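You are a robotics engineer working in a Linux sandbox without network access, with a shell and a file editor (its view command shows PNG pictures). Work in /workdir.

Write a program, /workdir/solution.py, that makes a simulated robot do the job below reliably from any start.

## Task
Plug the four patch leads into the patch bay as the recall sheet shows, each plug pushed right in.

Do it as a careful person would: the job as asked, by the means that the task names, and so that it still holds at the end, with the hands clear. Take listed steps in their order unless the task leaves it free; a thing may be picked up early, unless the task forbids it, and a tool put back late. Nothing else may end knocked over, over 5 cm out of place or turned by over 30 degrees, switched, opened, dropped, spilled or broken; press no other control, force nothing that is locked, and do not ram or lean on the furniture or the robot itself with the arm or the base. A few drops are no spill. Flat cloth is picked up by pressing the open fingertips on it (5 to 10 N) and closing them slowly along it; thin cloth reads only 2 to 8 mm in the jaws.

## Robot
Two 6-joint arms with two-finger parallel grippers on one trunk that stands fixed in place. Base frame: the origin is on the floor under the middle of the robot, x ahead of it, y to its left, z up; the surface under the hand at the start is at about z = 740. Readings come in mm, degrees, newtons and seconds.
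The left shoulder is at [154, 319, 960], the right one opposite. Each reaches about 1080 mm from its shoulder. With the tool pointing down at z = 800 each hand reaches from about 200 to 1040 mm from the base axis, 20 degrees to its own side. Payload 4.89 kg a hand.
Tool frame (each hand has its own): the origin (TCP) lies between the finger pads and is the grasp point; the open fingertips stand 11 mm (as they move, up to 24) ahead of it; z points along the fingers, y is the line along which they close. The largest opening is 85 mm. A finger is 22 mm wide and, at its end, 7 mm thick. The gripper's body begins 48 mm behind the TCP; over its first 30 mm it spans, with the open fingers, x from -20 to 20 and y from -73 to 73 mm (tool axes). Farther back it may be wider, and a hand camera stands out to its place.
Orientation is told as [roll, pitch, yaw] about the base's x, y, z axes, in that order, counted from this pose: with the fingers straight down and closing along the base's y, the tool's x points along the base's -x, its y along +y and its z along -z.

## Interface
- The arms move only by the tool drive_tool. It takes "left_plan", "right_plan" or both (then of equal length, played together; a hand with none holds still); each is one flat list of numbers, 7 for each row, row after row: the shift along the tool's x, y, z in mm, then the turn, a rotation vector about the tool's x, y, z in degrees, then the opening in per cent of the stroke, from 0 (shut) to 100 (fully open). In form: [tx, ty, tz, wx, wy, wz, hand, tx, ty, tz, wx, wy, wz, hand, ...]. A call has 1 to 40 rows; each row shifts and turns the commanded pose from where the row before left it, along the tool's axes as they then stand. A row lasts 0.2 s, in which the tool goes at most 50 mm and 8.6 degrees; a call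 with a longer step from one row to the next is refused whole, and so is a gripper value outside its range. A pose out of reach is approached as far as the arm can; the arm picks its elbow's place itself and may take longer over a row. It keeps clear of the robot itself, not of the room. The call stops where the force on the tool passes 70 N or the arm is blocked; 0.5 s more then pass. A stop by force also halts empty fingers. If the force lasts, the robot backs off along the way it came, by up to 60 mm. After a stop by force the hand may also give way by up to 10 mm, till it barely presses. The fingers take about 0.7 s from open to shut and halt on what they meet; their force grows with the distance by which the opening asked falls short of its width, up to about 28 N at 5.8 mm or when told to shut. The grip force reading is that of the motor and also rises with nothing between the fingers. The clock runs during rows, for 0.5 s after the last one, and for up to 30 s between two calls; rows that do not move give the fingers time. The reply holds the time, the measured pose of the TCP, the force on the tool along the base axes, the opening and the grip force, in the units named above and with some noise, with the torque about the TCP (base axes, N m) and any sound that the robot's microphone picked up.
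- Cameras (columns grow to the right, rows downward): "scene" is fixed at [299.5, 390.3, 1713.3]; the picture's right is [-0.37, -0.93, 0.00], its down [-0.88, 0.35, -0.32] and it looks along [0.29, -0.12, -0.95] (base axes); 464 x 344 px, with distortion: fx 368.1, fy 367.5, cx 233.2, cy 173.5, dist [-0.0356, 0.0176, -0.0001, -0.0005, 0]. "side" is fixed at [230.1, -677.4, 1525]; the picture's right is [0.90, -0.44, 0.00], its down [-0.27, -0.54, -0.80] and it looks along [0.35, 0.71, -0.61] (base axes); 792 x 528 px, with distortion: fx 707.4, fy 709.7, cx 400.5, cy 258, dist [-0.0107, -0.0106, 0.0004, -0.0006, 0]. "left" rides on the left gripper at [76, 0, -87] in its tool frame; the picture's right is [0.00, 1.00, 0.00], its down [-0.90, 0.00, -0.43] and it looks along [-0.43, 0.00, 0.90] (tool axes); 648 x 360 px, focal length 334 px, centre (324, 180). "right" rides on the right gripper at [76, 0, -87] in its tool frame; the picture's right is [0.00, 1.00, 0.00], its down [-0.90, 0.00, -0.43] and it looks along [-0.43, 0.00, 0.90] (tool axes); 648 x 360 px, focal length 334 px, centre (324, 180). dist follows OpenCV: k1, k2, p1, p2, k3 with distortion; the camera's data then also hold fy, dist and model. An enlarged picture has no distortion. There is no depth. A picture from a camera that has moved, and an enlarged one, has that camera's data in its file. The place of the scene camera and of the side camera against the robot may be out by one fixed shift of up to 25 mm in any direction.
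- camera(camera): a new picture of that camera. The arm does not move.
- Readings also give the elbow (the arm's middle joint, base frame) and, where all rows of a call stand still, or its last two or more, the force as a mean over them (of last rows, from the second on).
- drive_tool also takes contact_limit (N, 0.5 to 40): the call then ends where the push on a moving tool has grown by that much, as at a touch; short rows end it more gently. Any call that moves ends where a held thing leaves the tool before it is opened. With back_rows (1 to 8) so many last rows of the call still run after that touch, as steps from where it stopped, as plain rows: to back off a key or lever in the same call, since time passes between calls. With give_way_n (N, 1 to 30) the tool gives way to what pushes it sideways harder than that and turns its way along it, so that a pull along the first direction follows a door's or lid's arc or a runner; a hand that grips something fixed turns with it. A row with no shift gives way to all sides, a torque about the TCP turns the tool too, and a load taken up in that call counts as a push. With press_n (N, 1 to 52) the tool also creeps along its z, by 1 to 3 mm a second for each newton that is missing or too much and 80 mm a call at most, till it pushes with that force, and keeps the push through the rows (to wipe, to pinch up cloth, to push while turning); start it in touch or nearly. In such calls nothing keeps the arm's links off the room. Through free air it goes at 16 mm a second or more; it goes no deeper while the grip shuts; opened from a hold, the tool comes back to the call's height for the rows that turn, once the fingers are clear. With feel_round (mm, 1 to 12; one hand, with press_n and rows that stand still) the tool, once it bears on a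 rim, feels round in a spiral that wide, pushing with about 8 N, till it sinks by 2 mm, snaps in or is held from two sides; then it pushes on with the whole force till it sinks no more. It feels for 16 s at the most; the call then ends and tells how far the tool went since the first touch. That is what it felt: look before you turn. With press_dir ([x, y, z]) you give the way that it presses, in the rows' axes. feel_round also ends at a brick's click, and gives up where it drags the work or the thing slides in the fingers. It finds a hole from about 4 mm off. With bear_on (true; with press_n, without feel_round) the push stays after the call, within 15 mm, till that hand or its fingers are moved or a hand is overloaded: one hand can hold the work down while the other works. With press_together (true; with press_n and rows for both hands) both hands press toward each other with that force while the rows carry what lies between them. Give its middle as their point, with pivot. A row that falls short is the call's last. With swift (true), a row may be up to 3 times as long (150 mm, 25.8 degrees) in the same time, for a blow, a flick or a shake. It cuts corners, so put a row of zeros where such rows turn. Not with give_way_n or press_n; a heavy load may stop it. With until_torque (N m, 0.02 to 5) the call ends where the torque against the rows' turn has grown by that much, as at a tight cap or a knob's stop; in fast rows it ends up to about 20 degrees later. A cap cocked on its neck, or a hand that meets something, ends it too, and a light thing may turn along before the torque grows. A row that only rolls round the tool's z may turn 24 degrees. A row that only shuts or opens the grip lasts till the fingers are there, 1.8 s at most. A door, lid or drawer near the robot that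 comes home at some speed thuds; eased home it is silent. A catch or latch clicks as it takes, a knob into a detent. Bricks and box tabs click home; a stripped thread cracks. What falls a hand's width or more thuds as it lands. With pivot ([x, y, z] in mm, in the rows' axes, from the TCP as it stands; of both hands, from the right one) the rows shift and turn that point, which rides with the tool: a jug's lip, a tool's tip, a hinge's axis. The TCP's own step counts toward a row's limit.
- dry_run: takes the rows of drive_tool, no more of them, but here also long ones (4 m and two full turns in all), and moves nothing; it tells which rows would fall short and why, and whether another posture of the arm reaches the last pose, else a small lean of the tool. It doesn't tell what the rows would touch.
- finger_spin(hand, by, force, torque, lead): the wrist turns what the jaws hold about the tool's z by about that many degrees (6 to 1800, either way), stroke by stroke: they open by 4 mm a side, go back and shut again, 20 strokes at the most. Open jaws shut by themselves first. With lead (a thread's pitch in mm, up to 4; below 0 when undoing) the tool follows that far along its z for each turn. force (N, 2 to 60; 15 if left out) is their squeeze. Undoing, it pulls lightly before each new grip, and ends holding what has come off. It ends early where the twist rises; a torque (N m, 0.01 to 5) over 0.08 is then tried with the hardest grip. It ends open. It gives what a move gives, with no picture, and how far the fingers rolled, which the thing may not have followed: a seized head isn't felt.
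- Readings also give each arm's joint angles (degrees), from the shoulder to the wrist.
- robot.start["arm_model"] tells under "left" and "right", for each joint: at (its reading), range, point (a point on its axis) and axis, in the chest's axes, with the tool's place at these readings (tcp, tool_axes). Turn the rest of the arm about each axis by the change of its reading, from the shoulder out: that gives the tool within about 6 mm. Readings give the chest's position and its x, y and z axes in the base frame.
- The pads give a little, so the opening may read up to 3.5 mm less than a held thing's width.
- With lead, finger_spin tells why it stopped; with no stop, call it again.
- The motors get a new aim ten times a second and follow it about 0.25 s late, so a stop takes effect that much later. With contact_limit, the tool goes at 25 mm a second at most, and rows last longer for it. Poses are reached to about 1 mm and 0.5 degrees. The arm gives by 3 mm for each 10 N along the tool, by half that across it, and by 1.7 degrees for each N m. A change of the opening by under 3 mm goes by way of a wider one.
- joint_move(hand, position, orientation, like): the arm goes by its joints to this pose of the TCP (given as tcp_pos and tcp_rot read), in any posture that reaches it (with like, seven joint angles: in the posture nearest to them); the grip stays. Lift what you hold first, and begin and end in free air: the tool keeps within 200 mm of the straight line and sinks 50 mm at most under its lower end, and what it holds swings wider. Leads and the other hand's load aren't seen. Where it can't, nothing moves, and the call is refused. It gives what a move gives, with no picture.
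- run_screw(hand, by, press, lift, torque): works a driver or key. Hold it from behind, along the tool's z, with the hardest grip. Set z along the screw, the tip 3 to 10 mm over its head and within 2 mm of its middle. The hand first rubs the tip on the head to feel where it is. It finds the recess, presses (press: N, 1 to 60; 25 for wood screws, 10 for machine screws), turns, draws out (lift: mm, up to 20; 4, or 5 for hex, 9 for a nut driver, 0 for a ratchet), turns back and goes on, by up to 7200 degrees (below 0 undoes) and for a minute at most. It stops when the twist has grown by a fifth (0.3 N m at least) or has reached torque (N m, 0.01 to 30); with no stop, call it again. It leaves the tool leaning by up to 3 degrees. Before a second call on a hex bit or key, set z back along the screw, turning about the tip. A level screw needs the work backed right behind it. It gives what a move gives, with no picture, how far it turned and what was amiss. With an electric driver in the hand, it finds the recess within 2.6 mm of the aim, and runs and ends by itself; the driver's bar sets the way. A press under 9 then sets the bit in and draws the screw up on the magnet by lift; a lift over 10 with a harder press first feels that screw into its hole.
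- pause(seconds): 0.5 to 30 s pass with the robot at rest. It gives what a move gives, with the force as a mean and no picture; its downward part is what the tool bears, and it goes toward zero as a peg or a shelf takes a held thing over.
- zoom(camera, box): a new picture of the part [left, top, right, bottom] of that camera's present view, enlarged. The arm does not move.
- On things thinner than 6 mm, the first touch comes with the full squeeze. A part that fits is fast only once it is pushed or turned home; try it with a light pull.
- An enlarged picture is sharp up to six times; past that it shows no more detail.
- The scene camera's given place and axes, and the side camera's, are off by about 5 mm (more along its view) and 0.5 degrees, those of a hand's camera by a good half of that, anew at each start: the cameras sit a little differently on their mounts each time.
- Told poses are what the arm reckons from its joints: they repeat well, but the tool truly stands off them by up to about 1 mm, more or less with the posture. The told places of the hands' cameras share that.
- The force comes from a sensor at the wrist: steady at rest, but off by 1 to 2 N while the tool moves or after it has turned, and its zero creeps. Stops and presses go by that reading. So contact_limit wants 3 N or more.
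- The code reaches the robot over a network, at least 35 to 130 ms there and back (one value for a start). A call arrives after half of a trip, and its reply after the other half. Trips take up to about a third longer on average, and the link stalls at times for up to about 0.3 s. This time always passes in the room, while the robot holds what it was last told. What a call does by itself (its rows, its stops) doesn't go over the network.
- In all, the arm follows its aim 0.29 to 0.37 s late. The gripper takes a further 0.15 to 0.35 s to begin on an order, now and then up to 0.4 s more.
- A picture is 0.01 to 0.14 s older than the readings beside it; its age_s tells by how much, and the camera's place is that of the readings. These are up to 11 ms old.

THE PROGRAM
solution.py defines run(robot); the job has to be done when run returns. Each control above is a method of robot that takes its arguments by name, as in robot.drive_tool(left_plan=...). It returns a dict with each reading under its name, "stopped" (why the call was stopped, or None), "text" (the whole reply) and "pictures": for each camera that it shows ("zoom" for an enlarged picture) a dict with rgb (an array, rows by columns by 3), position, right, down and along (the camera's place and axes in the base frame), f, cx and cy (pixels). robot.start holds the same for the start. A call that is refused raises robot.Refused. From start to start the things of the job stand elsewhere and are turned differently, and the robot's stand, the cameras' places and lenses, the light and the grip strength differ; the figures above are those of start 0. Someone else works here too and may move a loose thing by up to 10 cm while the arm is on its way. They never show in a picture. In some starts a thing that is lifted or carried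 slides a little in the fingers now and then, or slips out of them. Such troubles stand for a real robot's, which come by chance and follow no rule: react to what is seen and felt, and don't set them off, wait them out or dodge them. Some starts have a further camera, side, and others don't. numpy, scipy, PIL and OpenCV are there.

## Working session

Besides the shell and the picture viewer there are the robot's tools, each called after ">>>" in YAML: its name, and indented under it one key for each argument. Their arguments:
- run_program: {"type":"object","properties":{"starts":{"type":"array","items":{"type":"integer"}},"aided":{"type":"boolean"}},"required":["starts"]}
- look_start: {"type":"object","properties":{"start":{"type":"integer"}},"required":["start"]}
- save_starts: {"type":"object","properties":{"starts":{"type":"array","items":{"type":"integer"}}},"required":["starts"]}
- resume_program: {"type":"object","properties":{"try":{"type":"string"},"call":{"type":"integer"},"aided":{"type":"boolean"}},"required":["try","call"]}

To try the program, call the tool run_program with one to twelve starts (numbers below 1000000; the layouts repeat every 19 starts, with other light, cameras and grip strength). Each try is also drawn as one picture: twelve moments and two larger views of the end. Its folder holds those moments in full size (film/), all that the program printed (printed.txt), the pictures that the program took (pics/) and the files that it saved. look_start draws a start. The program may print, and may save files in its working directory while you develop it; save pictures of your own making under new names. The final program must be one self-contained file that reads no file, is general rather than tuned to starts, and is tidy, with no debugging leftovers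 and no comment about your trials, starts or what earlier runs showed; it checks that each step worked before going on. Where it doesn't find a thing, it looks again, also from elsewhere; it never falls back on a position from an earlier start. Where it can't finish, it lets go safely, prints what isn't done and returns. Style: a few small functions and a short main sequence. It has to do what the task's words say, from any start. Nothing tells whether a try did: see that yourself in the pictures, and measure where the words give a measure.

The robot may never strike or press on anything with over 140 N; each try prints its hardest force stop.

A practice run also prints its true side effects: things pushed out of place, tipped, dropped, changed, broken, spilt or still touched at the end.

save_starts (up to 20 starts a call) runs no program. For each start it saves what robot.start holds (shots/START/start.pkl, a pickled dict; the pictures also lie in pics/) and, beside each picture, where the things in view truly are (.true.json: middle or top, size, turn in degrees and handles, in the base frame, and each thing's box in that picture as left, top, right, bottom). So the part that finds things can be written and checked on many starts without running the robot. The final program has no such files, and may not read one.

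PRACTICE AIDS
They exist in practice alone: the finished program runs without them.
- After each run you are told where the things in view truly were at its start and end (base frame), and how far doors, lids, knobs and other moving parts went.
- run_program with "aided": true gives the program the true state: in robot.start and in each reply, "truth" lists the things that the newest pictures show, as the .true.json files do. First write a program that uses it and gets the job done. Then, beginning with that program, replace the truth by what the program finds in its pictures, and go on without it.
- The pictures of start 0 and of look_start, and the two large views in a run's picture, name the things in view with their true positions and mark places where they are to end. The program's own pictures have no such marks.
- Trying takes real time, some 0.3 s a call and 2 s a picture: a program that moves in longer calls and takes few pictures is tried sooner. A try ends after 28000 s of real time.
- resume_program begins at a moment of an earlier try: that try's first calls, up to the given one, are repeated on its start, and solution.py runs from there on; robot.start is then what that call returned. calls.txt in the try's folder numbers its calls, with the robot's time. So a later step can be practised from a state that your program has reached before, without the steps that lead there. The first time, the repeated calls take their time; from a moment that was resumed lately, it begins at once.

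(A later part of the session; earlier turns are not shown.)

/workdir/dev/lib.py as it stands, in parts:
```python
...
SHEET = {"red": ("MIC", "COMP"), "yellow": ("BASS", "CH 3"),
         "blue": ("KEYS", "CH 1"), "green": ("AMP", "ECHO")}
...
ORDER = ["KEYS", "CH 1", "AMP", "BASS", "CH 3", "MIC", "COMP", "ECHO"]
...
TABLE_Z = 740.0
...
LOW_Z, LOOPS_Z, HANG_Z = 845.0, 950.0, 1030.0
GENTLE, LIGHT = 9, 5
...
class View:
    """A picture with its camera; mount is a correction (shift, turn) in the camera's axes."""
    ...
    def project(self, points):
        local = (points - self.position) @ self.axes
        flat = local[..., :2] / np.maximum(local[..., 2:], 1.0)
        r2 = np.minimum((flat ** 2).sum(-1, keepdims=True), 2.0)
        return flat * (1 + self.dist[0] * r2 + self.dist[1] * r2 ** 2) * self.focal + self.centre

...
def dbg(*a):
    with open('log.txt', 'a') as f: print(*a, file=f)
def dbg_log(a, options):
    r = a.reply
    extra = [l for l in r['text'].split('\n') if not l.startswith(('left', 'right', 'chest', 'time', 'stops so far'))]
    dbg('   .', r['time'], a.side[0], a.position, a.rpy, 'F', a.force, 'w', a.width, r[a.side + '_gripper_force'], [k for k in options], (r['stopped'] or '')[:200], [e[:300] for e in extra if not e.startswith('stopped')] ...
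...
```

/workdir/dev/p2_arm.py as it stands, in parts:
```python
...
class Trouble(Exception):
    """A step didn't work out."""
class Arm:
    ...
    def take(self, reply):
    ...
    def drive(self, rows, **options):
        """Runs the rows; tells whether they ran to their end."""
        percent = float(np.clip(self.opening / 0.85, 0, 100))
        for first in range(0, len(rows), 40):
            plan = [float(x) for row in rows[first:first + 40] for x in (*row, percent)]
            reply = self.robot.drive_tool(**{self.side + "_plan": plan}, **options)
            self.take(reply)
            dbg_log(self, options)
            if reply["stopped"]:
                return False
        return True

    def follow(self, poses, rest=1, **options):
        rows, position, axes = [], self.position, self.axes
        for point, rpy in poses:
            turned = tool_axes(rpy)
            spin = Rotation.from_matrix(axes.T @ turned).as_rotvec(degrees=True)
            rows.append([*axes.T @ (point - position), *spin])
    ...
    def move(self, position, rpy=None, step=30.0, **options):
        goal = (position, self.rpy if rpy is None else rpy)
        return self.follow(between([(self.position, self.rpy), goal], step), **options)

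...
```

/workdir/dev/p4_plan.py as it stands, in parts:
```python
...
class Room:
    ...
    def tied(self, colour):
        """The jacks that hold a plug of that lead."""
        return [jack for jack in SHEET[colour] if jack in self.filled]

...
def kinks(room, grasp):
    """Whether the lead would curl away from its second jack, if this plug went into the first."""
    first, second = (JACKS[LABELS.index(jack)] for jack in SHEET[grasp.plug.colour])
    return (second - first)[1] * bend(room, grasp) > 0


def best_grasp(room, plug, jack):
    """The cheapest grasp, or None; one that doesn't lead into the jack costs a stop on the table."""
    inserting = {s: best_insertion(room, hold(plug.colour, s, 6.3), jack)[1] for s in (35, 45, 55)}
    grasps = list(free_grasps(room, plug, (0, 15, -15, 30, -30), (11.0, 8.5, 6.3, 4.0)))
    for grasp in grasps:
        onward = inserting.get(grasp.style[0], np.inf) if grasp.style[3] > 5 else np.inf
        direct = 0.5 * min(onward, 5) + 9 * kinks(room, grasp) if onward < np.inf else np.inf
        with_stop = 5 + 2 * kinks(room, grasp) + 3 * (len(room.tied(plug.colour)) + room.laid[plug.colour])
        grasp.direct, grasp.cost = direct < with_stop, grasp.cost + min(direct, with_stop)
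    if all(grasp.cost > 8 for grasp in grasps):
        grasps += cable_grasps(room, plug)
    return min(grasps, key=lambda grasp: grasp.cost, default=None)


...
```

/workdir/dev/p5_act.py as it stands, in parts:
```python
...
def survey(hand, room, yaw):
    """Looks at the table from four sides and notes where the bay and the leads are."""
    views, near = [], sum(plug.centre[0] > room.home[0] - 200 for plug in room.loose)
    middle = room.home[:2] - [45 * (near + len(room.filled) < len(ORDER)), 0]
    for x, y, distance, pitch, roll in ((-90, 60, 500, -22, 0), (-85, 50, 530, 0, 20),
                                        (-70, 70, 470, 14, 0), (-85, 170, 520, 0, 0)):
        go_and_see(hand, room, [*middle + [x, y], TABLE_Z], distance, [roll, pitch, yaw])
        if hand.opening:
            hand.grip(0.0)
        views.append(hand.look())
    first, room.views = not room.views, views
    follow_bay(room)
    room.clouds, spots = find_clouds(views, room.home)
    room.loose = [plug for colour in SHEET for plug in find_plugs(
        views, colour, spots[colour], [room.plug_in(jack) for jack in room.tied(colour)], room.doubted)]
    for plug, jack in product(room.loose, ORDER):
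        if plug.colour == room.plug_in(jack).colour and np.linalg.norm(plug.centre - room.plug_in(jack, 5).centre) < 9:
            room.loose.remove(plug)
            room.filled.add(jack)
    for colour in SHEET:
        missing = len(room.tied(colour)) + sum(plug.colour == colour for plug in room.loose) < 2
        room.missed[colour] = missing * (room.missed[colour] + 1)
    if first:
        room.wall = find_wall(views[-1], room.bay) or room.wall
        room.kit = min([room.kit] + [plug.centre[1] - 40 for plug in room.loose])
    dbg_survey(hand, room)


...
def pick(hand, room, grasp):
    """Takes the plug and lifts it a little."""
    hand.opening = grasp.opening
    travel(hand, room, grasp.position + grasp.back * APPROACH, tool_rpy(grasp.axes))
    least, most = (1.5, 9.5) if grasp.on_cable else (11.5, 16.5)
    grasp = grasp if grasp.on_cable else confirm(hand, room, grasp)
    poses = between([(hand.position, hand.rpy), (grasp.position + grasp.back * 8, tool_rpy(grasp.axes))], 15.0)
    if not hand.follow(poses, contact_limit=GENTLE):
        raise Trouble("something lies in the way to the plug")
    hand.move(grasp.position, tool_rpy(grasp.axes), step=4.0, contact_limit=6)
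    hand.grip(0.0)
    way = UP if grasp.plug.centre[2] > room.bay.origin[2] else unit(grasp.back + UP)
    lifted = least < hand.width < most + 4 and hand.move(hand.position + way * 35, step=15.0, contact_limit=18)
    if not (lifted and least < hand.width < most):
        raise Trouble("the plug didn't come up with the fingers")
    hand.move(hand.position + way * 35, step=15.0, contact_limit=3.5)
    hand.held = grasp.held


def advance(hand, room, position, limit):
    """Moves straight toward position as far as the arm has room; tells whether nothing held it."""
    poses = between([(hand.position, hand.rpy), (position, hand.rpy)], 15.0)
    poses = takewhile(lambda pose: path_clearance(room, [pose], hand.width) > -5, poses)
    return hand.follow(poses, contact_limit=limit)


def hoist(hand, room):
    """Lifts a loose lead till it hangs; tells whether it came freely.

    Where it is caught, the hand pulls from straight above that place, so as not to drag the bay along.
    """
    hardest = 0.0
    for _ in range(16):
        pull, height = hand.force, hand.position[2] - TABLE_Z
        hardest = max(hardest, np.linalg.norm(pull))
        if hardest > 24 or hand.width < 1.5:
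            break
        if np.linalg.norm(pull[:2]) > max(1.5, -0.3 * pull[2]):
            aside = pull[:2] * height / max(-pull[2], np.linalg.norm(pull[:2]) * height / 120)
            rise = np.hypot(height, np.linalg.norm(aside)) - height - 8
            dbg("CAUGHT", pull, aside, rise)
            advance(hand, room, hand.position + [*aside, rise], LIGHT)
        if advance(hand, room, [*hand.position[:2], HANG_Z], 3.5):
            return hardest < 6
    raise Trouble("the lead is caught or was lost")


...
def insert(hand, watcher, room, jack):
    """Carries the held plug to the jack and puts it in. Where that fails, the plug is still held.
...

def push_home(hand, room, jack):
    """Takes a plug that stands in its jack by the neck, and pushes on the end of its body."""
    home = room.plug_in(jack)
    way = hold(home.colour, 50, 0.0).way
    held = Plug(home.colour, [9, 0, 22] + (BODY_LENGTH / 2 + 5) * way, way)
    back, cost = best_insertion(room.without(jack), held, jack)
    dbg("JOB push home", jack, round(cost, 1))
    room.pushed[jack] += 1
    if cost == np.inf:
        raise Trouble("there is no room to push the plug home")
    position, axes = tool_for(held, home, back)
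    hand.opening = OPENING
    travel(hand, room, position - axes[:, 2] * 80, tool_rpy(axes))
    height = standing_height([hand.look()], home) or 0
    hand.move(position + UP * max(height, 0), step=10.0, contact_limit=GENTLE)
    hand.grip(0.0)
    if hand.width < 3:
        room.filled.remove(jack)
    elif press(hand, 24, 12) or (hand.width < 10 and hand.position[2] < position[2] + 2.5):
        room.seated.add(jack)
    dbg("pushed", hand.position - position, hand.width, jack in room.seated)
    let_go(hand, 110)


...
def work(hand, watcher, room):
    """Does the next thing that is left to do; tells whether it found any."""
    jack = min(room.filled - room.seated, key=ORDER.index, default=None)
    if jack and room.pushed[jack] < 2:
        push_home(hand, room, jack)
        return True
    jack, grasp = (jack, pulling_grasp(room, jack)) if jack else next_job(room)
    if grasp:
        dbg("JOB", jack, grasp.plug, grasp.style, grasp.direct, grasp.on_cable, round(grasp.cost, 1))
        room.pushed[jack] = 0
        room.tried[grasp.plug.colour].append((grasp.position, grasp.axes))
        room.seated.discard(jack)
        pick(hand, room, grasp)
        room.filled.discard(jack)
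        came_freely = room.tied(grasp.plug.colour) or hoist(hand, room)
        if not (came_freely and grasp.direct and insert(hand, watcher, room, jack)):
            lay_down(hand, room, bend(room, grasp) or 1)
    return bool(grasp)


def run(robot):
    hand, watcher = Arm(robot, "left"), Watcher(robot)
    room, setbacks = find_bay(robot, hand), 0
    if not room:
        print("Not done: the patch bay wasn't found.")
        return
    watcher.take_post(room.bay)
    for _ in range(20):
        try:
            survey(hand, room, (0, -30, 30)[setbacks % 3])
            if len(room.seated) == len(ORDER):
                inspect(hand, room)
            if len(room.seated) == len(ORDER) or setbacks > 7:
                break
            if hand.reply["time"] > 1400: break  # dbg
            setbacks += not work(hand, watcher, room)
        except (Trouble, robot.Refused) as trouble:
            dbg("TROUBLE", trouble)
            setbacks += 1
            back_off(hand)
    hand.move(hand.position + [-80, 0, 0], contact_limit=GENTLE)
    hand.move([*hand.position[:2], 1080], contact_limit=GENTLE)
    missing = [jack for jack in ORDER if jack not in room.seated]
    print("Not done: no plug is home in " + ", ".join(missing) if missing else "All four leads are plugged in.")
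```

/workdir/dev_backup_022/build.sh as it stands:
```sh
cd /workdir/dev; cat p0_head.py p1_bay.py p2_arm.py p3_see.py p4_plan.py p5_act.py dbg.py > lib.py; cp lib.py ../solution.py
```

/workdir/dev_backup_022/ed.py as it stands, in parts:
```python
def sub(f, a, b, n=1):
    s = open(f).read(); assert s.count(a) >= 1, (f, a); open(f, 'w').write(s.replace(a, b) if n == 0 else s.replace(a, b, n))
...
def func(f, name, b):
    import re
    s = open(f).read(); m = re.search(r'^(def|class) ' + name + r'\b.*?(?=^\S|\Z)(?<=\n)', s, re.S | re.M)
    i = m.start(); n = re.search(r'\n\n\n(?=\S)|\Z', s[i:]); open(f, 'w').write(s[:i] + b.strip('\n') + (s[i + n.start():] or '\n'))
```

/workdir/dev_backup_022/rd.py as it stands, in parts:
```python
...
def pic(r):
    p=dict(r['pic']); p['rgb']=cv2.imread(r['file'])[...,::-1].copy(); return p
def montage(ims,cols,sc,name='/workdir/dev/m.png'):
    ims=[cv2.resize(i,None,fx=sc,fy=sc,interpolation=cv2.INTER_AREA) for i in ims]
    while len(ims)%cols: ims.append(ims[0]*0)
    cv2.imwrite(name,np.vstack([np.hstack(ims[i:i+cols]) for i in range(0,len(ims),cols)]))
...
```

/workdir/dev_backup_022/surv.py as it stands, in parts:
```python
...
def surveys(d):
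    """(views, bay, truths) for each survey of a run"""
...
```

View /workdir/dev/m.png

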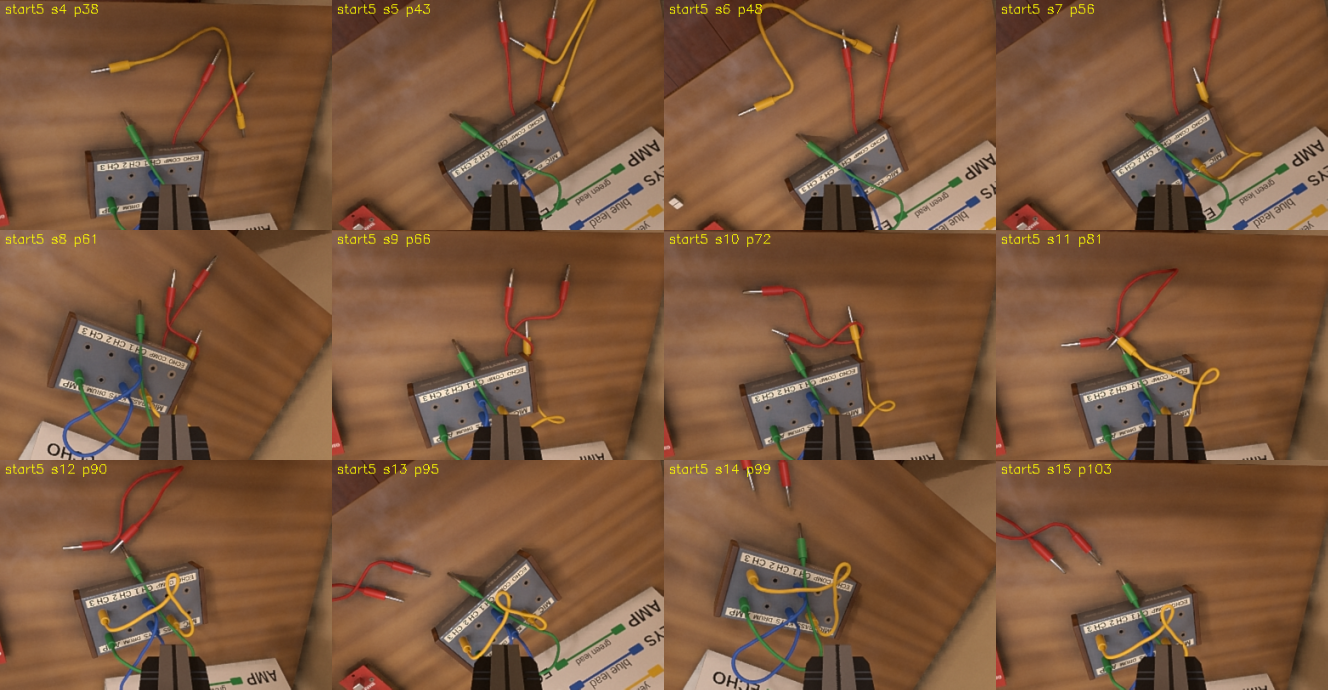

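```bash
cd /workdir/dev; python3 - <<'E'
from surv import *
R,bay,white,S=surveys('../runs/023_start14')
ims=[]
for k in (5,7,8,9,12,13,14):
    for v in (0,2):
        r=R[S[k][v]-1]; im=cv2.imread(r['file']); V=View(pic(r)); c=V.project(np.array([800.,135,800])).astype(int)
        im=cv2.copyMakeBorder(im,100,100,100,100,0)[c[1]+100-65:c[1]+100+65,c[0]+100-65:c[0]+100+65]
        im=cv2.resize(im,None,fx=2.5,fy=2.5,interpolation=cv2.INTER_CUBIC); cv2.putText(im,f"s{k} v{v}",(5,15),0,0.5,(0,255,255),1); ims.append(im)
    print(k,[(t['centre'],t['tilt']) for t in R[S[k][1]-1]['truth'] if t['name']=='blue plug'])
montage(ims[:12],4,1.0)
E
```

```text
5 [([822.0, 136.0, 796.0], 0), ([852.0, 164.0, 798.0], 19)]
7 [([822.0, 136.0, 796.0], 1), ([842.0, 121.0, 805.0], 69)]
8 [([822.0, 135.0, 813.0], 1), ([834.0, 170.0, 824.0], 18)]
9 [([822.0, 136.0, 809.0], 1), ([857.0, 162.0, 785.0], 3)]
12 [([822.0, 136.0, 796.0], 0), ([805.0, 104.0, 803.0], 73)]
13 [([822.0, 136.0, 796.0], 1), ([745.0, 89.0, 776.0], 5)]
14 [([822.0, 136.0, 796.0], 0), ([779.0, 127.0, 796.0], 1)]
```

View /workdir/dev/m.png

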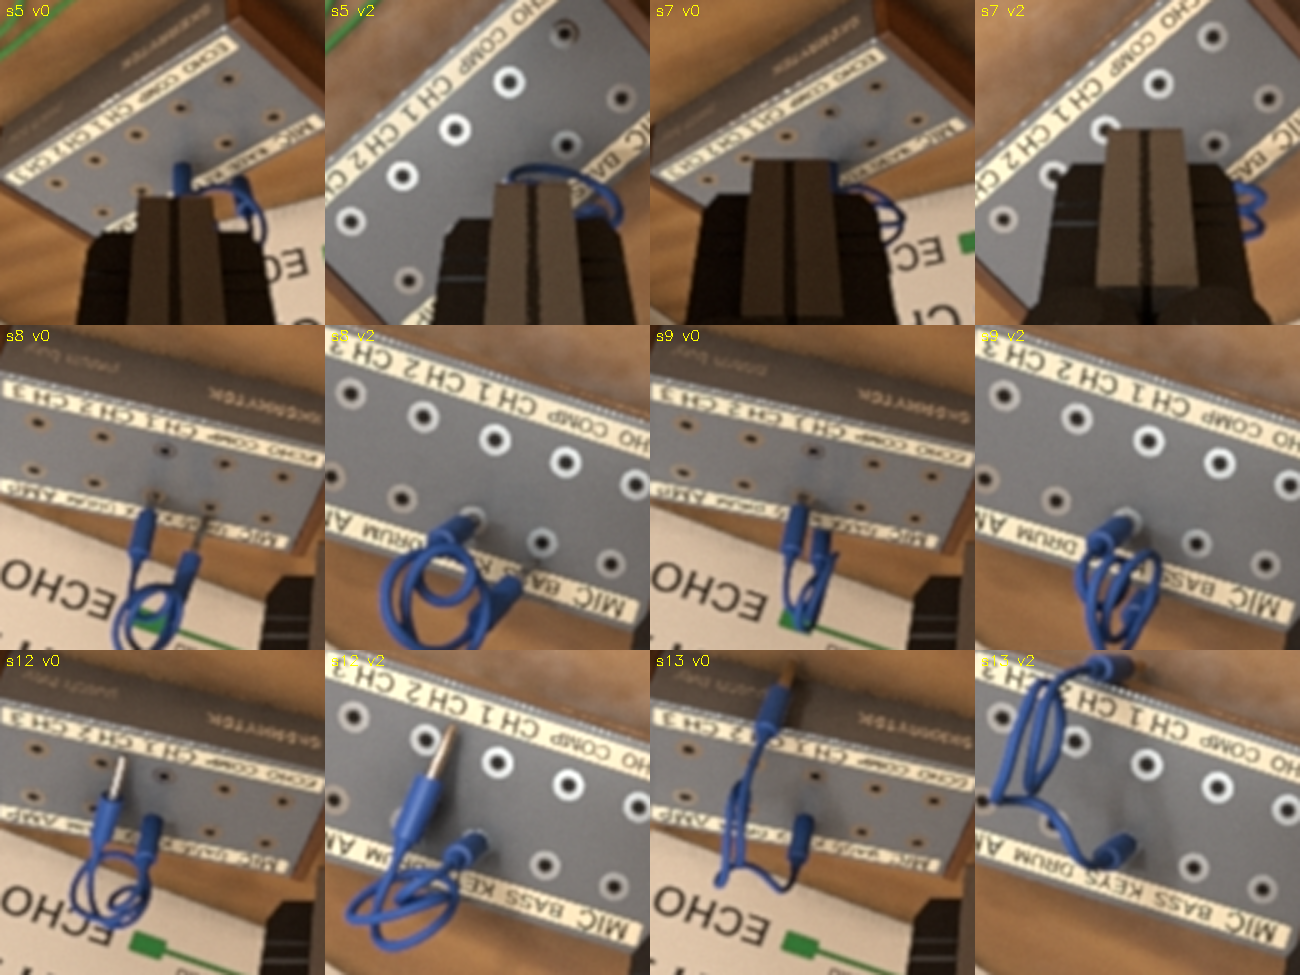

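```bash
cd /workdir; awk '/JOB KEYS <blue \[822/{n++} n>=1 && n<=2' runs/023_start14/log.txt | grep -v 'picture\|^travel\|^bay\|loose\|l \[[ 0-9.]* 1[01][0-9][0-9]' | sed 's/ \+/ /g; s/stopped in row \([0-9]*\) (left hand): the force on the tool changed.*/STOP \1/; s/\[.contact_limit.\]/c/' | cut -c1-170 | head -72 | tail -52
```

```text
 . 703.2 l [805.6 141.1 815.8] [ -0.2 -61.6 -18.1] F [ 0.9 -0.5 1.5] w 14.1 43.5 ['press_n', 'press_dir', 'feel_round'] stopped in row 5 (left hand): it sank and bears ag
pressed [-1. 0.2 0. ] True
 . 704.6 l [805.6 141.1 815.7] [ -0.2 -61.6 -18.1] F [-0.4 -0.3 -0.7] w 25.5 0.0 [] 
 . 709.9 l [714.4 172. 867.6] [ -0.2 -61.6 -18.1] F [-0.2 -0.3 -0.3] w 25.5 0.1 c 
standing blue -0.5 0.73
 . 714.0 l [713.9 172. 938.5] [ -0.2 -61.6 -18.1] F [ 1.1 0. -0.5] w 25.5 0.1 c 
pair [<green [534.9 76.9 747.2] [ 82. -56. 6.] q0.98>, <green [534.9 76.9 747.2] [ 83. -56. 7.] q0.98>]
SURVEY wall 577 kit -49 ['KEYS'] [] r96 r95 y97 y95 g100 missing 2
 option <blue [822.5 135.7 805.6] [ -0. -0. -100.] q1.00> KEYS (45, 0, 45, 11.0) True False 10.74
JOB KEYS <blue [822.5 135.7 805.6] [ -0. -0. -100.] q1.00> (45, 0, 45, 11.0) True False -0.3
 . 738.4 l [763.4 195.2 972.6] [ 0.2 -45.2 -45.1] F [2.1 0. 0.6] w 24.9 0.1 [] 
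 . 745.6 l [762.9 195.1 820.1] [ -0.3 -44.6 -44.7] F [-0.4 0.4 0.7] w 24.9 0.0 c 
close look <blue [822.5 135.7 805.6] [ -0. -0. -100.] q1.00> -> <blue [823.2 134.6 805.8] [ -2. 0. -100.] q0.85> 0.82014346 true <blue [821.7 136. 805.5] [ 3. 0. -100.] q
 . 749.2 l [807.8 149.9 822. ] [ -0.9 -44. -44.3] F [ 0.5 1.1 -0.2] w 25.3 0.5 c 
 . 750.6 l [814. 144.3 821.2] [ -0.9 -44. -44.3] F [0.2 1. 0.1] w 25.3 0.6 c 
 . 756.5 l [814. 144.3 821.4] [ -1.3 -44.1 -44.4] F [ 0.8 -0.3 -0.8] w 13.6 43.3 [] 
 . 758.3 l [814.2 144.3 843.8] [ -0.9 -44. -44.8] F [-1.4 0.8 0.2] w 14.1 43.8 c STOP 3
TROUBLE the plug didn't come up with the fingers
 . 759.4 l [814.2 144. 840.7] [ -0.9 -43.8 -44.8] F [ 0.8 0.5 -0.1] w 14.1 43.4 c STOP 2
 . 760.9 l [814.2 144. 841.9] [ -0.9 -43.8 -44.8] F [-0.1 0.3 -0.7] w 25.3 0.1 [] 
 . 764.1 l [785.1 173.7 885.4] [ -0.9 -43.8 -44.8] F [ 0.8 -0.1 -0.2] w 25.3 0.0 c 
 . 766.8 l [785.4 173.7 926.9] [ -0.9 -43.8 -44.8] F [-0.1 1. 0. ] w 25.3 0.1 c 
SURVEY wall 577 kit -49 [] ['KEYS'] r95 r95 y93 y92 b80 missing 2
JOB push home KEYS 0.0
 . 787.2 l [765.6 124.1 976.2] [ 0. -39.9 11.9] F [-3.1 1.6 -0.2] w 24.9 0.0 [] 
 . 790.9 l [765.3 124.1 910.6] [ 0.1 -39.9 11.9] F [ 0.1 -1.1 -0.4] w 24.9 0.1 c 
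standing blue 17.0 0.84
 . 794.8 l [815.3 134.1 865.1] [ 0.1 -39.9 11.9] F [-1.2 1.1 -0.2] w 24.9 0.2 c 
 . 796.5 l [815.1 139.7 865.4] [ 0.8 -40.3 12. ] F [-3.2 14.1 0.7] w 9.2 43.9 [] 
 . 799.5 l [815.8 137.5 859.6] [ -0.2 -41.6 12.6] F [-3.9 10.5 23.2] w 8.8 43.5 ['press_n', 'press_dir'] 
pushed [ 0.4 3.3 10.8] 8.8 False
 . 802.2 l [813.7 139.4 859.9] [ -0.5 -41.4 13. ] F [-0.6 1.1 0. ] w 25.3 0.6 [] 
 . 807.5 l [746.1 119.5 929.3] [ 0.1 -40.3 11.7] F [-0.2 -0.2 -0.2] w 25.3 0.1 c 
SURVEY wall 577 kit -49 [] ['KEYS'] r93 r92 y93 y93 b76(e11) missing 2
JOB push home KEYS 0.0
 . 826.6 l [766.3 123.9 977.7] [ -0.4 -40.3 12.4] F [ 0.4 -0.7 0.3] w 24.9 0.1 [] 
 . 830.3 l [764.6 124.1 910.7] [ 0.2 -40. 11.5] F [0.1 0.6 0.1] w 24.9 0.1 c 
standing blue 12.0 0.94
 . 834.3 l [814.8 133.6 860.5] [ 0.2 -40. 11.5] F [-1. 0. 0.7] w 24.9 0.0 c 
 . 835.9 l [814.5 133.5 860.7] [ 0.2 -40.1 11.5] F [-1. 0.3 0.2] w 7.3 43.9 [] 
 . 839.0 l [814. 133.2 848.1] [ 0.2 -40.9 11.7] F [-6.9 2.8 23.7] w 7.3 43.5 ['press_n', 'press_dir'] ['heard: snap']
pushed [-1.4 -1. -0.7] 7.3 True
 . 841.3 l [813.2 133.6 848.2] [ 0.2 -41. 11.8] F [-0.8 0.5 1. ] w 25.3 0.1 [] 
 . 846.5 l [746.2 119.5 918.8] [ 0.3 -39.7 11.2] F [-0.4 0.3 0.1] w 25.3 0.0 c 
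 . 848.8 l [745.6 119.4 949.6] [ 0.3 -39.7 11.2] F [-0.2 -1.2 -1.2] w 25.3 0.0 c 
SURVEY wall 577 kit -49 ['KEYS'] [] r94 r94 y91 y90 missing 3
 option <yellow [673.4 409.5 747. ] [-85. -53. -0.] q0.91> BASS (-30, 0, -8, 4.0) False False 12.02
 option <yellow [646.2 448.3 747. ] [-84. -54. -0.] q0.90> BASS (210, 0, -8, 4.0) False False 10.22
JOB BASS <yellow [646.2 448.3 747. ] [-84. -54. -0.] q0.90> (210, 0, -8, 4.0) False False 8.7
 . 874.6 l [655.3 437.9 967.2] [ -9.1 29.8 -151.9] F [ 5.3 -3.3 1.8] w 24.9 0.0 [] 
 . 880.8 l [654.3 437.6 838.7] [ -9.1 29.8 -151.9] F [0.4 0.1 0.9] w 24.9 0.0 c 
close look <yellow [646.2 448.3 747. ] [-84. -54. -0.] q0.90> -> <yellow [645. 448.8 746.7] [-83. -56. -8.] q0.88> 0.8308764 true <yellow [641.6 446.7 747. ] [-80. -60. 0
```

```bash
cd /workdir/dev && python3 - <<'E'
from ed import *
sub('p2_arm.py', '''        """Runs the rows; tells whether they ran to their end."""
        percent = float(np.clip(self.opening / 0.85, 0, 100))
        for first in range(0, len(rows), 40):
            plan = [float(x) for row in rows[first:first + 40] for x in (*row, percent)]
            reply = self.robot.drive_tool(**{self.side + "_plan": plan}, **options)
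            self.take(reply)
            dbg_log(self, options)
            if reply["stopped"]:
                return False
        return True
''', '''        """Runs the rows; tells whether they ran to their end.

        The force reading drifts as the wrist turns, so a guarded move goes in calls that each turn only a little.
        """
        percent, limit = float(np.clip(self.opening / 0.85, 0, 100)), options.get("contact_limit", np.inf)
        while rows:
            turned = np.cumsum(np.linalg.norm(np.array(rows[:40])[:, 3:], axis=1))
            count = max((turned < 3.5 * limit).sum(), 1)
            plan, rows = [float(x) for row in rows[:count] for x in (*row, percent)], rows[count:]
            reply = self.robot.drive_tool(**{self.side + "_plan": plan}, **options)
            self.take(reply)
            dbg_log(self, options)
            if reply["stopped"] or (rows and np.linalg.norm(self.force) > limit):
                return False
        return True
''')
func('p5_act.py', 'hoist', '''
def hoist(hand, room):
    """Lifts a loose lead till it hangs.

    Where it is caught, the hand pulls from straight above that place, so as not to drag the bay along.
    """
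    for attempt in range(25):
        pull, height = hand.force, hand.position[2] - TABLE_Z
        if np.linalg.norm(pull) > 24 or hand.width < 1.5:
            break
        if np.linalg.norm(pull[:2]) > max(2.4, -0.45 * pull[2]):
            aside = pull[:2] * height / max(-pull[2], np.linalg.norm(pull[:2]) * height / 110)
            rise = np.hypot(height, np.linalg.norm(aside)) - height - 8
            dbg("CAUGHT", pull, aside, rise)
            advance(hand, room, hand.position + [*aside, rise], LIGHT)
        if advance(hand, room, [*hand.position[:2], HANG_Z], 3.5 if attempt < 3 else 7):
            return
    raise Trouble("the lead is caught or was lost")
''')
sub('p5_act.py', '''        came_freely = room.tied(grasp.plug.colour) or hoist(hand, room)
        if not (came_freely and grasp.direct and insert(hand, watcher, room, jack)):
''', '''        if not room.tied(grasp.plug.colour):
            hoist(hand, room)
        if not (grasp.direct and insert(hand, watcher, room, jack)):
''')
sub('p5_act.py', '''    lifted = least < hand.width < most + 4 and hand.move(hand.position + way * 35, step=15.0, contact_limit=18)
    if not (lifted and least < hand.width < most):
''', '''    lifted = hand.position + way * 35
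    for _ in range(2):
        if not least < hand.width < most + 4 or hand.move(lifted, step=15.0, contact_limit=18) or hand.force[2] < -6:
            break
    if not least < hand.width < most or np.linalg.norm(hand.position - lifted) > 8:
''')
sub('p5_act.py', '''    views, near = [], sum(plug.centre[0] > room.home[0] - 200 for plug in room.loose)
    middle = room.home[:2] - [45 * (near + len(room.filled) < len(ORDER)), 0]
''', '''    views, near = [], sum(plug.centre[0] > room.home[0] - 200 for plug in room.loose)
    behind = any(room.missed[colour] % 2 for colour in SHEET if room.tied(colour))
    middle = room.home[:2] + [55 if behind else -45 * (near + len(room.filled) < len(ORDER)), 0]
''')
sub('p5_act.py', '''room.tied(colour)], room.doubted)]
''', '''room.tied(colour)], room.doubted)]
    room.loose = [plug for plug in room.loose if plug.quality > 0.85 or plug.centre[1] > room.home[1] - 200]
''')
sub('p5_act.py', '''        push_home(hand, room, jack)
        return True
''', '''        push_home(hand, room, jack)
        return True
    if any(room.missed[colour] == 1 and room.tied(colour) for colour in SHEET):
        return False
''')
sub('p5_act.py', 'for _ in range(20):\n        try', 'for _ in range(40):\n        try')
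sub('p5_act.py', 'setbacks > 7', 'setbacks > 15')
sub('p5_act.py', '> 1400: break', '> 1900: break')
sub('p4_plan.py', '''        direct = 0.5 * min(onward, 5) + 9 * kinks(room, grasp) if onward < np.inf else np.inf
''', '''        may_swing_flat = (grasp.style[0] < 40) * (0.7 + 2 * room.laid[plug.colour])
        direct = 0.5 * min(onward, 5) + 9 * kinks(room, grasp) + may_swing_flat if onward < np.inf else np.inf
''')
E
sh build.sh && python3 -c "import lib"
```

```text
(no output)
```

>>> run_program:
  starts: [24,33,52,35,26,37]
  aided: true

```text
start 24: the program ran to its end; ended at 1917 s after 677 calls; force stops 0; side effects: none; picture: runs/024_start24/film.png
truly, at the start (base frame, mm): red patch lead middle [664.0, 267.0, 745.0]; red plug middle [551.0, 294.0, 747.0], turned -29.0 degrees; red plug middle [571.0, 332.0, 747.0], turned -1.0 degrees; yellow patch lead middle [813.0, 480.0, 744.0]; yellow plug middle [722.0, 408.0, 747.0], turned -91.0 degrees; yellow plug middle [701.0, 451.0, 747.0], turned 131.0 degrees; blue patch lead middle [625.0, 310.0, 744.0]; blue plug middle [637.0, 196.0, 747.0], turned 136.0 degrees; blue plug middle [588.0, 200.0, 748.0], turned -135.0 degrees; green patch lead middle [506.0, 124.0, 744.0]; green plug middle [570.0, 29.0, 747.0], turned -25.0 degrees; green plug middle [526.0, 11.0, 747.0], turned -26.0 degrees; thumb nut middle [525.0, -100.0, 747.0], turned 90.0 degrees; slider cap middle [590.0, -100.0, 747.0], turned -90.0 degrees; knob middle [525.0, -155.0, 748.0], turned -90.0 degrees; thumb nut middle [590.0, -155.0, 747.0], turned 90.0 degrees
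truly, at the end (base frame, mm): red patch lead middle [637.0, 121.0, 793.0]; red plug middle [587.0, 76.0, 748.0], turned 90.0 degrees; red plug middle [673.0, 203.0, 796.0], turned -60.0 degrees; yellow patch lead middle [692.0, 119.0, 827.0]; yellow plug middle [715.0, 54.0, 796.0], turned 71.0 degrees; yellow plug middle [693.0, 172.0, 796.0], turned -13.0 degrees; blue patch lead middle [747.0, 111.0, 855.0]; blue plug middle [676.0, 117.0, 796.0], turned 30.0 degrees; blue plug middle [713.0, 141.0, 796.0], turned 42.0 degrees; green patch lead middle [702.0, 150.0, 853.0]; green plug middle [752.0, 78.0, 796.0], turned 37.0 degrees; green plug middle [636.0, 180.0, 796.0], turned 74.0 degrees; knob middle [590.0, -210.0, 748.0], turned -90.0 degrees; envelope module middle [720.0, -185.0, 763.0], turned -90.0 degrees; thumb nut middle [590.0, -155.0, 747.0], turned 90.0 degrees; thumb nut middle [525.0, -210.0, 747.0], turned 90.0 degrees
Not done: no plug is home in COMP

start 33: the program ran to its end; ended at 1238 s after 453 calls; force stops 0; side effects: none; picture: runs/024_start33/film.png
truly, at the start (base frame, mm): red patch lead middle [794.0, 302.0, 744.0]; red plug middle [681.0, 275.0, 747.0], turned -114.0 degrees; red plug middle [680.0, 323.0, 747.0], turned -129.0 degrees; yellow patch lead middle [740.0, 487.0, 744.0]; yellow plug middle [661.0, 402.0, 747.0], turned -82.0 degrees; yellow plug middle [634.0, 441.0, 747.0], turned 140.0 degrees; blue patch lead middle [693.0, 223.0, 754.0]; blue plug middle [679.0, 165.0, 747.0], turned 149.0 degrees; blue plug middle [641.0, 194.0, 747.0], turned -83.0 degrees; green patch lead middle [638.0, 115.0, 744.0]; green plug middle [670.0, 5.0, 747.0], turned -25.0 degrees; green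 plug middle [625.0, 22.0, 747.0], turned 170.0 degrees; thumb nut middle [575.0, -100.0, 747.0], turned 90.0 degrees; slider cap middle [640.0, -100.0, 747.0], turned -90.0 degrees; knob middle [575.0, -155.0, 748.0], turned -90.0 degrees; thumb nut middle [640.0, -155.0, 747.0], turned 90.0 degrees
truly, at the end (base frame, mm): red patch lead middle [840.0, 189.0, 849.0]; red plug middle [771.0, 163.0, 796.0], turned 96.0 degrees; red plug middle [807.0, 208.0, 796.0], turned 13.0 degrees; yellow patch lead middle [826.0, 127.0, 876.0]; yellow plug middle [814.0, 172.0, 796.0], turned -32.0 degrees; yellow plug middle [794.0, 54.0, 796.0], turned -12.0 degrees; blue patch lead middle [793.0, 141.0, 872.0]; blue plug middle [779.0, 127.0, 796.0], turned 27.0 degrees; blue plug middle [822.0, 136.0, 796.0], turned 50.0 degrees; green patch lead middle [792.0, 137.0, 851.0]; green plug middle [837.0, 63.0, 796.0], turned 14.0 degrees; green plug middle [763.0, 199.0, 796.0], turned -42.0 degrees; synth case middle [770.0, -365.0, 770.0], turned -90.0 degrees; envelope module middle [770.0, -185.0, 763.0], turned -90.0 degrees; thumb nut middle [575.0, -210.0, 747.0], turned 90.0 degrees; knob middle [575.0, -155.0, 748.0], turned -90.0 degrees
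All four leads are plugged in.

start 52: the program ran to its end; ended at 1284 s after 481 calls; force stops 0; side effects: none; picture: runs/024_start52/film.png
truly, at the start (base frame, mm): red patch lead middle [794.0, 302.0, 744.0]; red plug middle [681.0, 275.0, 747.0], turned -114.0 degrees; red plug middle [680.0, 323.0, 747.0], turned -129.0 degrees; yellow patch lead middle [740.0, 487.0, 744.0]; yellow plug middle [661.0, 402.0, 747.0], turned -82.0 degrees; yellow plug middle [634.0, 441.0, 747.0], turned 140.0 degrees; blue patch lead middle [693.0, 223.0, 754.0]; blue plug middle [679.0, 165.0, 747.0], turned 149.0 degrees; blue plug middle [641.0, 194.0, 747.0], turned -83.0 degrees; green patch lead middle [638.0, 115.0, 744.0]; green plug middle [670.0, 5.0, 747.0], turned -25.0 degrees; green plug middle [625.0, 22.0, 747.0], turned 170.0 degrees; thumb nut middle [575.0, -100.0, 747.0], turned 90.0 degrees; slider cap middle [640.0, -100.0, 747.0], turned -90.0 degrees; knob middle [575.0, -155.0, 748.0], turned -90.0 degrees; thumb nut middle [640.0, -155.0, 747.0], turned 90.0 degrees
truly, at the end (base frame, mm): red patch lead middle [799.0, 142.0, 850.0]; red plug middle [771.0, 163.0, 796.0], turned 97.0 degrees; red plug middle [807.0, 208.0, 796.0], turned -7.0 degrees; yellow patch lead middle [798.0, 99.0, 896.0]; yellow plug middle [794.0, 54.0, 796.0], turned 26.0 degrees; yellow plug middle [814.0, 172.0, 796.0], turned -32.0 degrees; blue patch lead middle [808.0, 118.0, 874.0]; blue plug middle [779.0, 127.0, 796.0], turned -132.0 degrees; blue plug middle [822.0, 136.0, 796.0], turned 120.0 degrees; green patch lead middle [797.0, 137.0, 854.0]; green plug middle [837.0, 63.0, 796.0], turned 11.0 degrees; green plug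 middle [763.0, 199.0, 796.0], turned -10.0 degrees; synth case middle [770.0, -365.0, 770.0], turned -90.0 degrees; envelope module middle [770.0, -185.0, 763.0], turned -90.0 degrees; power board middle [635.0, -365.0, 747.0], turned -88.0 degrees; oscillator module middle [770.0, -100.0, 763.0], turned -90.0 degrees
All four leads are plugged in.

start 35: the program ran to its end; ended at 1217 s after 507 calls; force stops 0; side effects: none; picture: runs/024_start35/film.png
truly, at the start (base frame, mm): red patch lead middle [682.0, 385.0, 744.0]; red plug middle [566.0, 391.0, 747.0], turned 175.0 degrees; red plug middle [579.0, 437.0, 747.0], turned -154.0 degrees; yellow patch lead middle [728.0, 537.0, 744.0]; yellow plug middle [623.0, 488.0, 747.0], turned -104.0 degrees; yellow plug middle [612.0, 534.0, 747.0], turned 118.0 degrees; blue patch lead middle [600.0, 346.0, 743.0]; blue plug middle [641.0, 316.0, 751.0], turned -55.0 degrees; blue plug middle [618.0, 297.0, 747.0], turned 37.0 degrees; green patch lead middle [495.0, 345.0, 744.0]; green plug middle [549.0, 243.0, 747.0], turned -44.0 degrees; green plug middle [503.0, 230.0, 747.0], turned -31.0 degrees; thumb nut middle [525.0, 0.0, 747.0], turned 90.0 degrees; knob middle [525.0, -55.0, 748.0], turned -90.0 degrees; slider cap middle [590.0, 0.0, 747.0], turned -90.0 degrees; thumb nut middle [590.0, -55.0, 747.0], turned 90.0 degrees
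truly, at the end (base frame, mm): red patch lead middle [806.0, 280.0, 890.0]; red plug middle [746.0, 277.0, 796.0], turned 0.0 degrees; red plug middle [788.0, 315.0, 796.0], turned 3.0 degrees; yellow patch lead middle [795.0, 206.0, 895.0]; yellow plug middle [749.0, 166.0, 796.0], turned 26.0 degrees; yellow plug middle [790.0, 278.0, 796.0], turned -80.0 degrees; blue patch lead middle [739.0, 227.0, 797.0]; blue plug middle [791.0, 241.0, 796.0], turned 3.0 degrees; blue plug middle [702.0, 274.0, 748.0], turned -169.0 degrees; green patch lead middle [788.0, 236.0, 851.0]; green plug middle [793.0, 167.0, 796.0], turned 5.0 degrees; green plug middle [744.0, 314.0, 796.0], turned -17.0 degrees; synth case middle [720.0, -265.0, 770.0], turned -90.0 degrees; envelope module middle [720.0, -85.0, 763.0], turned -90.0 degrees; knob middle [590.0, -110.0, 748.0], turned -90.0 degrees; thumb nut middle [590.0, -55.0, 747.0], turned 90.0 degrees
Not done: no plug is home in CH 1

start 26: the program ran to its end; ended at 1270 s after 518 calls; force stops 0; side effects: none; picture: runs/024_start26/film.png
truly, at the start (base frame, mm): red patch lead middle [794.0, 392.0, 745.0]; red plug middle [694.0, 335.0, 747.0], turned -35.0 degrees; red plug middle [678.0, 381.0, 747.0], turned -76.0 degrees; yellow patch lead middle [973.0, 524.0, 744.0]; yellow plug middle [877.0, 460.0, 747.0], turned -104.0 degrees; yellow plug middle [860.0, 504.0, 747.0], turned 130.0 degrees; blue patch lead middle [753.0, 335.0, 748.0]; blue plug middle [787.0, 229.0, 747.0], turned 24.0 degrees; blue plug middle [748.0, 228.0, 749.0], turned 9.0 degrees; green patch lead middle [658.0, 169.0, 744.0]; green plug middle [701.0, 61.0, 747.0], turned -38.0 degrees; green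 plug middle [653.0, 54.0, 747.0], turned -38.0 degrees; thumb nut middle [675.0, -50.0, 747.0], turned 90.0 degrees; knob middle [675.0, -105.0, 748.0], turned -90.0 degrees; thumb nut middle [675.0, -160.0, 747.0], turned 90.0 degrees; slider cap middle [740.0, -50.0, 747.0], turned -90.0 degrees
truly, at the end (base frame, mm): red patch lead middle [985.0, 327.0, 782.0]; red plug middle [899.0, 347.0, 747.0], turned -91.0 degrees; red plug middle [929.0, 289.0, 796.0], turned -143.0 degrees; yellow patch lead middle [911.0, 195.0, 863.0]; yellow plug middle [884.0, 141.0, 796.0], turned -10.0 degrees; yellow plug middle [929.0, 252.0, 796.0], turned -27.0 degrees; blue patch lead middle [923.0, 230.0, 862.0]; blue plug middle [884.0, 215.0, 801.0], turned 48.0 degrees; blue plug middle [928.0, 215.0, 796.0], turned -166.0 degrees; green patch lead middle [912.0, 205.0, 837.0]; green plug middle [928.0, 141.0, 796.0], turned 2.0 degrees; green plug middle [885.0, 289.0, 796.0], turned -6.0 degrees; envelope module middle [870.0, -135.0, 763.0], turned -90.0 degrees; knob middle [740.0, -160.0, 748.0], turned -90.0 degrees; thumb nut middle [740.0, -105.0, 747.0], turned 90.0 degrees; synth case middle [870.0, -315.0, 770.0], turned -90.0 degrees
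Not done: no plug is home in COMP

start 37: the program ran to its end; ended at 888 s after 332 calls; force stops 0; side effects: none; picture: runs/024_start37/film.png
truly, at the start (base frame, mm): red patch lead middle [856.0, 317.0, 744.0]; red plug middle [743.0, 293.0, 748.0], turned -125.0 degrees; red plug middle [743.0, 342.0, 748.0], turned 169.0 degrees; yellow patch lead middle [846.0, 404.0, 744.0]; yellow plug middle [732.0, 392.0, 747.0], turned -129.0 degrees; yellow plug middle [737.0, 440.0, 747.0], turned 101.0 degrees; blue patch lead middle [770.0, 225.0, 744.0]; blue plug middle [792.0, 114.0, 747.0], turned -161.0 degrees; blue plug middle [744.0, 115.0, 747.0], turned -21.0 degrees; green patch lead middle [695.0, 301.0, 744.0]; green plug middle [688.0, 186.0, 747.0], turned -137.0 degrees; green plug middle [642.0, 199.0, 747.0], turned -54.0 degrees; thumb nut middle [675.0, -100.0, 747.0], turned 90.0 degrees; knob middle [675.0, -155.0, 748.0], turned -90.0 degrees; thumb nut middle [675.0, -210.0, 747.0], turned 90.0 degrees; slider cap middle [740.0, -100.0, 747.0], turned -90.0 degrees
truly, at the end (base frame, mm): red patch lead middle [934.0, 155.0, 870.0]; red plug middle [906.0, 195.0, 796.0], turned 171.0 degrees; red plug middle [864.0, 156.0, 796.0], turned -168.0 degrees; yellow patch lead middle [892.0, 120.0, 833.0]; yellow plug middle [869.0, 45.0, 796.0], turned 130.0 degrees; yellow plug middle [907.0, 158.0, 796.0], turned -33.0 degrees; blue patch lead middle [918.0, 107.0, 893.0]; blue plug middle [866.0, 119.0, 796.0], turned 29.0 degrees; blue plug middle [909.0, 121.0, 796.0], turned 1.0 degrees; green patch lead middle [887.0, 113.0, 832.0]; green plug middle [913.0, 48.0, 796.0], turned 3.0 degrees;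 green plug middle [861.0, 193.0, 796.0], turned -84.0 degrees; synth case middle [870.0, -365.0, 770.0], turned -90.0 degrees; knob middle [740.0, -210.0, 748.0], turned -90.0 degrees; envelope module middle [870.0, -185.0, 763.0], turned -90.0 degrees; thumb nut middle [675.0, -210.0, 747.0], turned 90.0 degrees
All four leads are plugged in.
```

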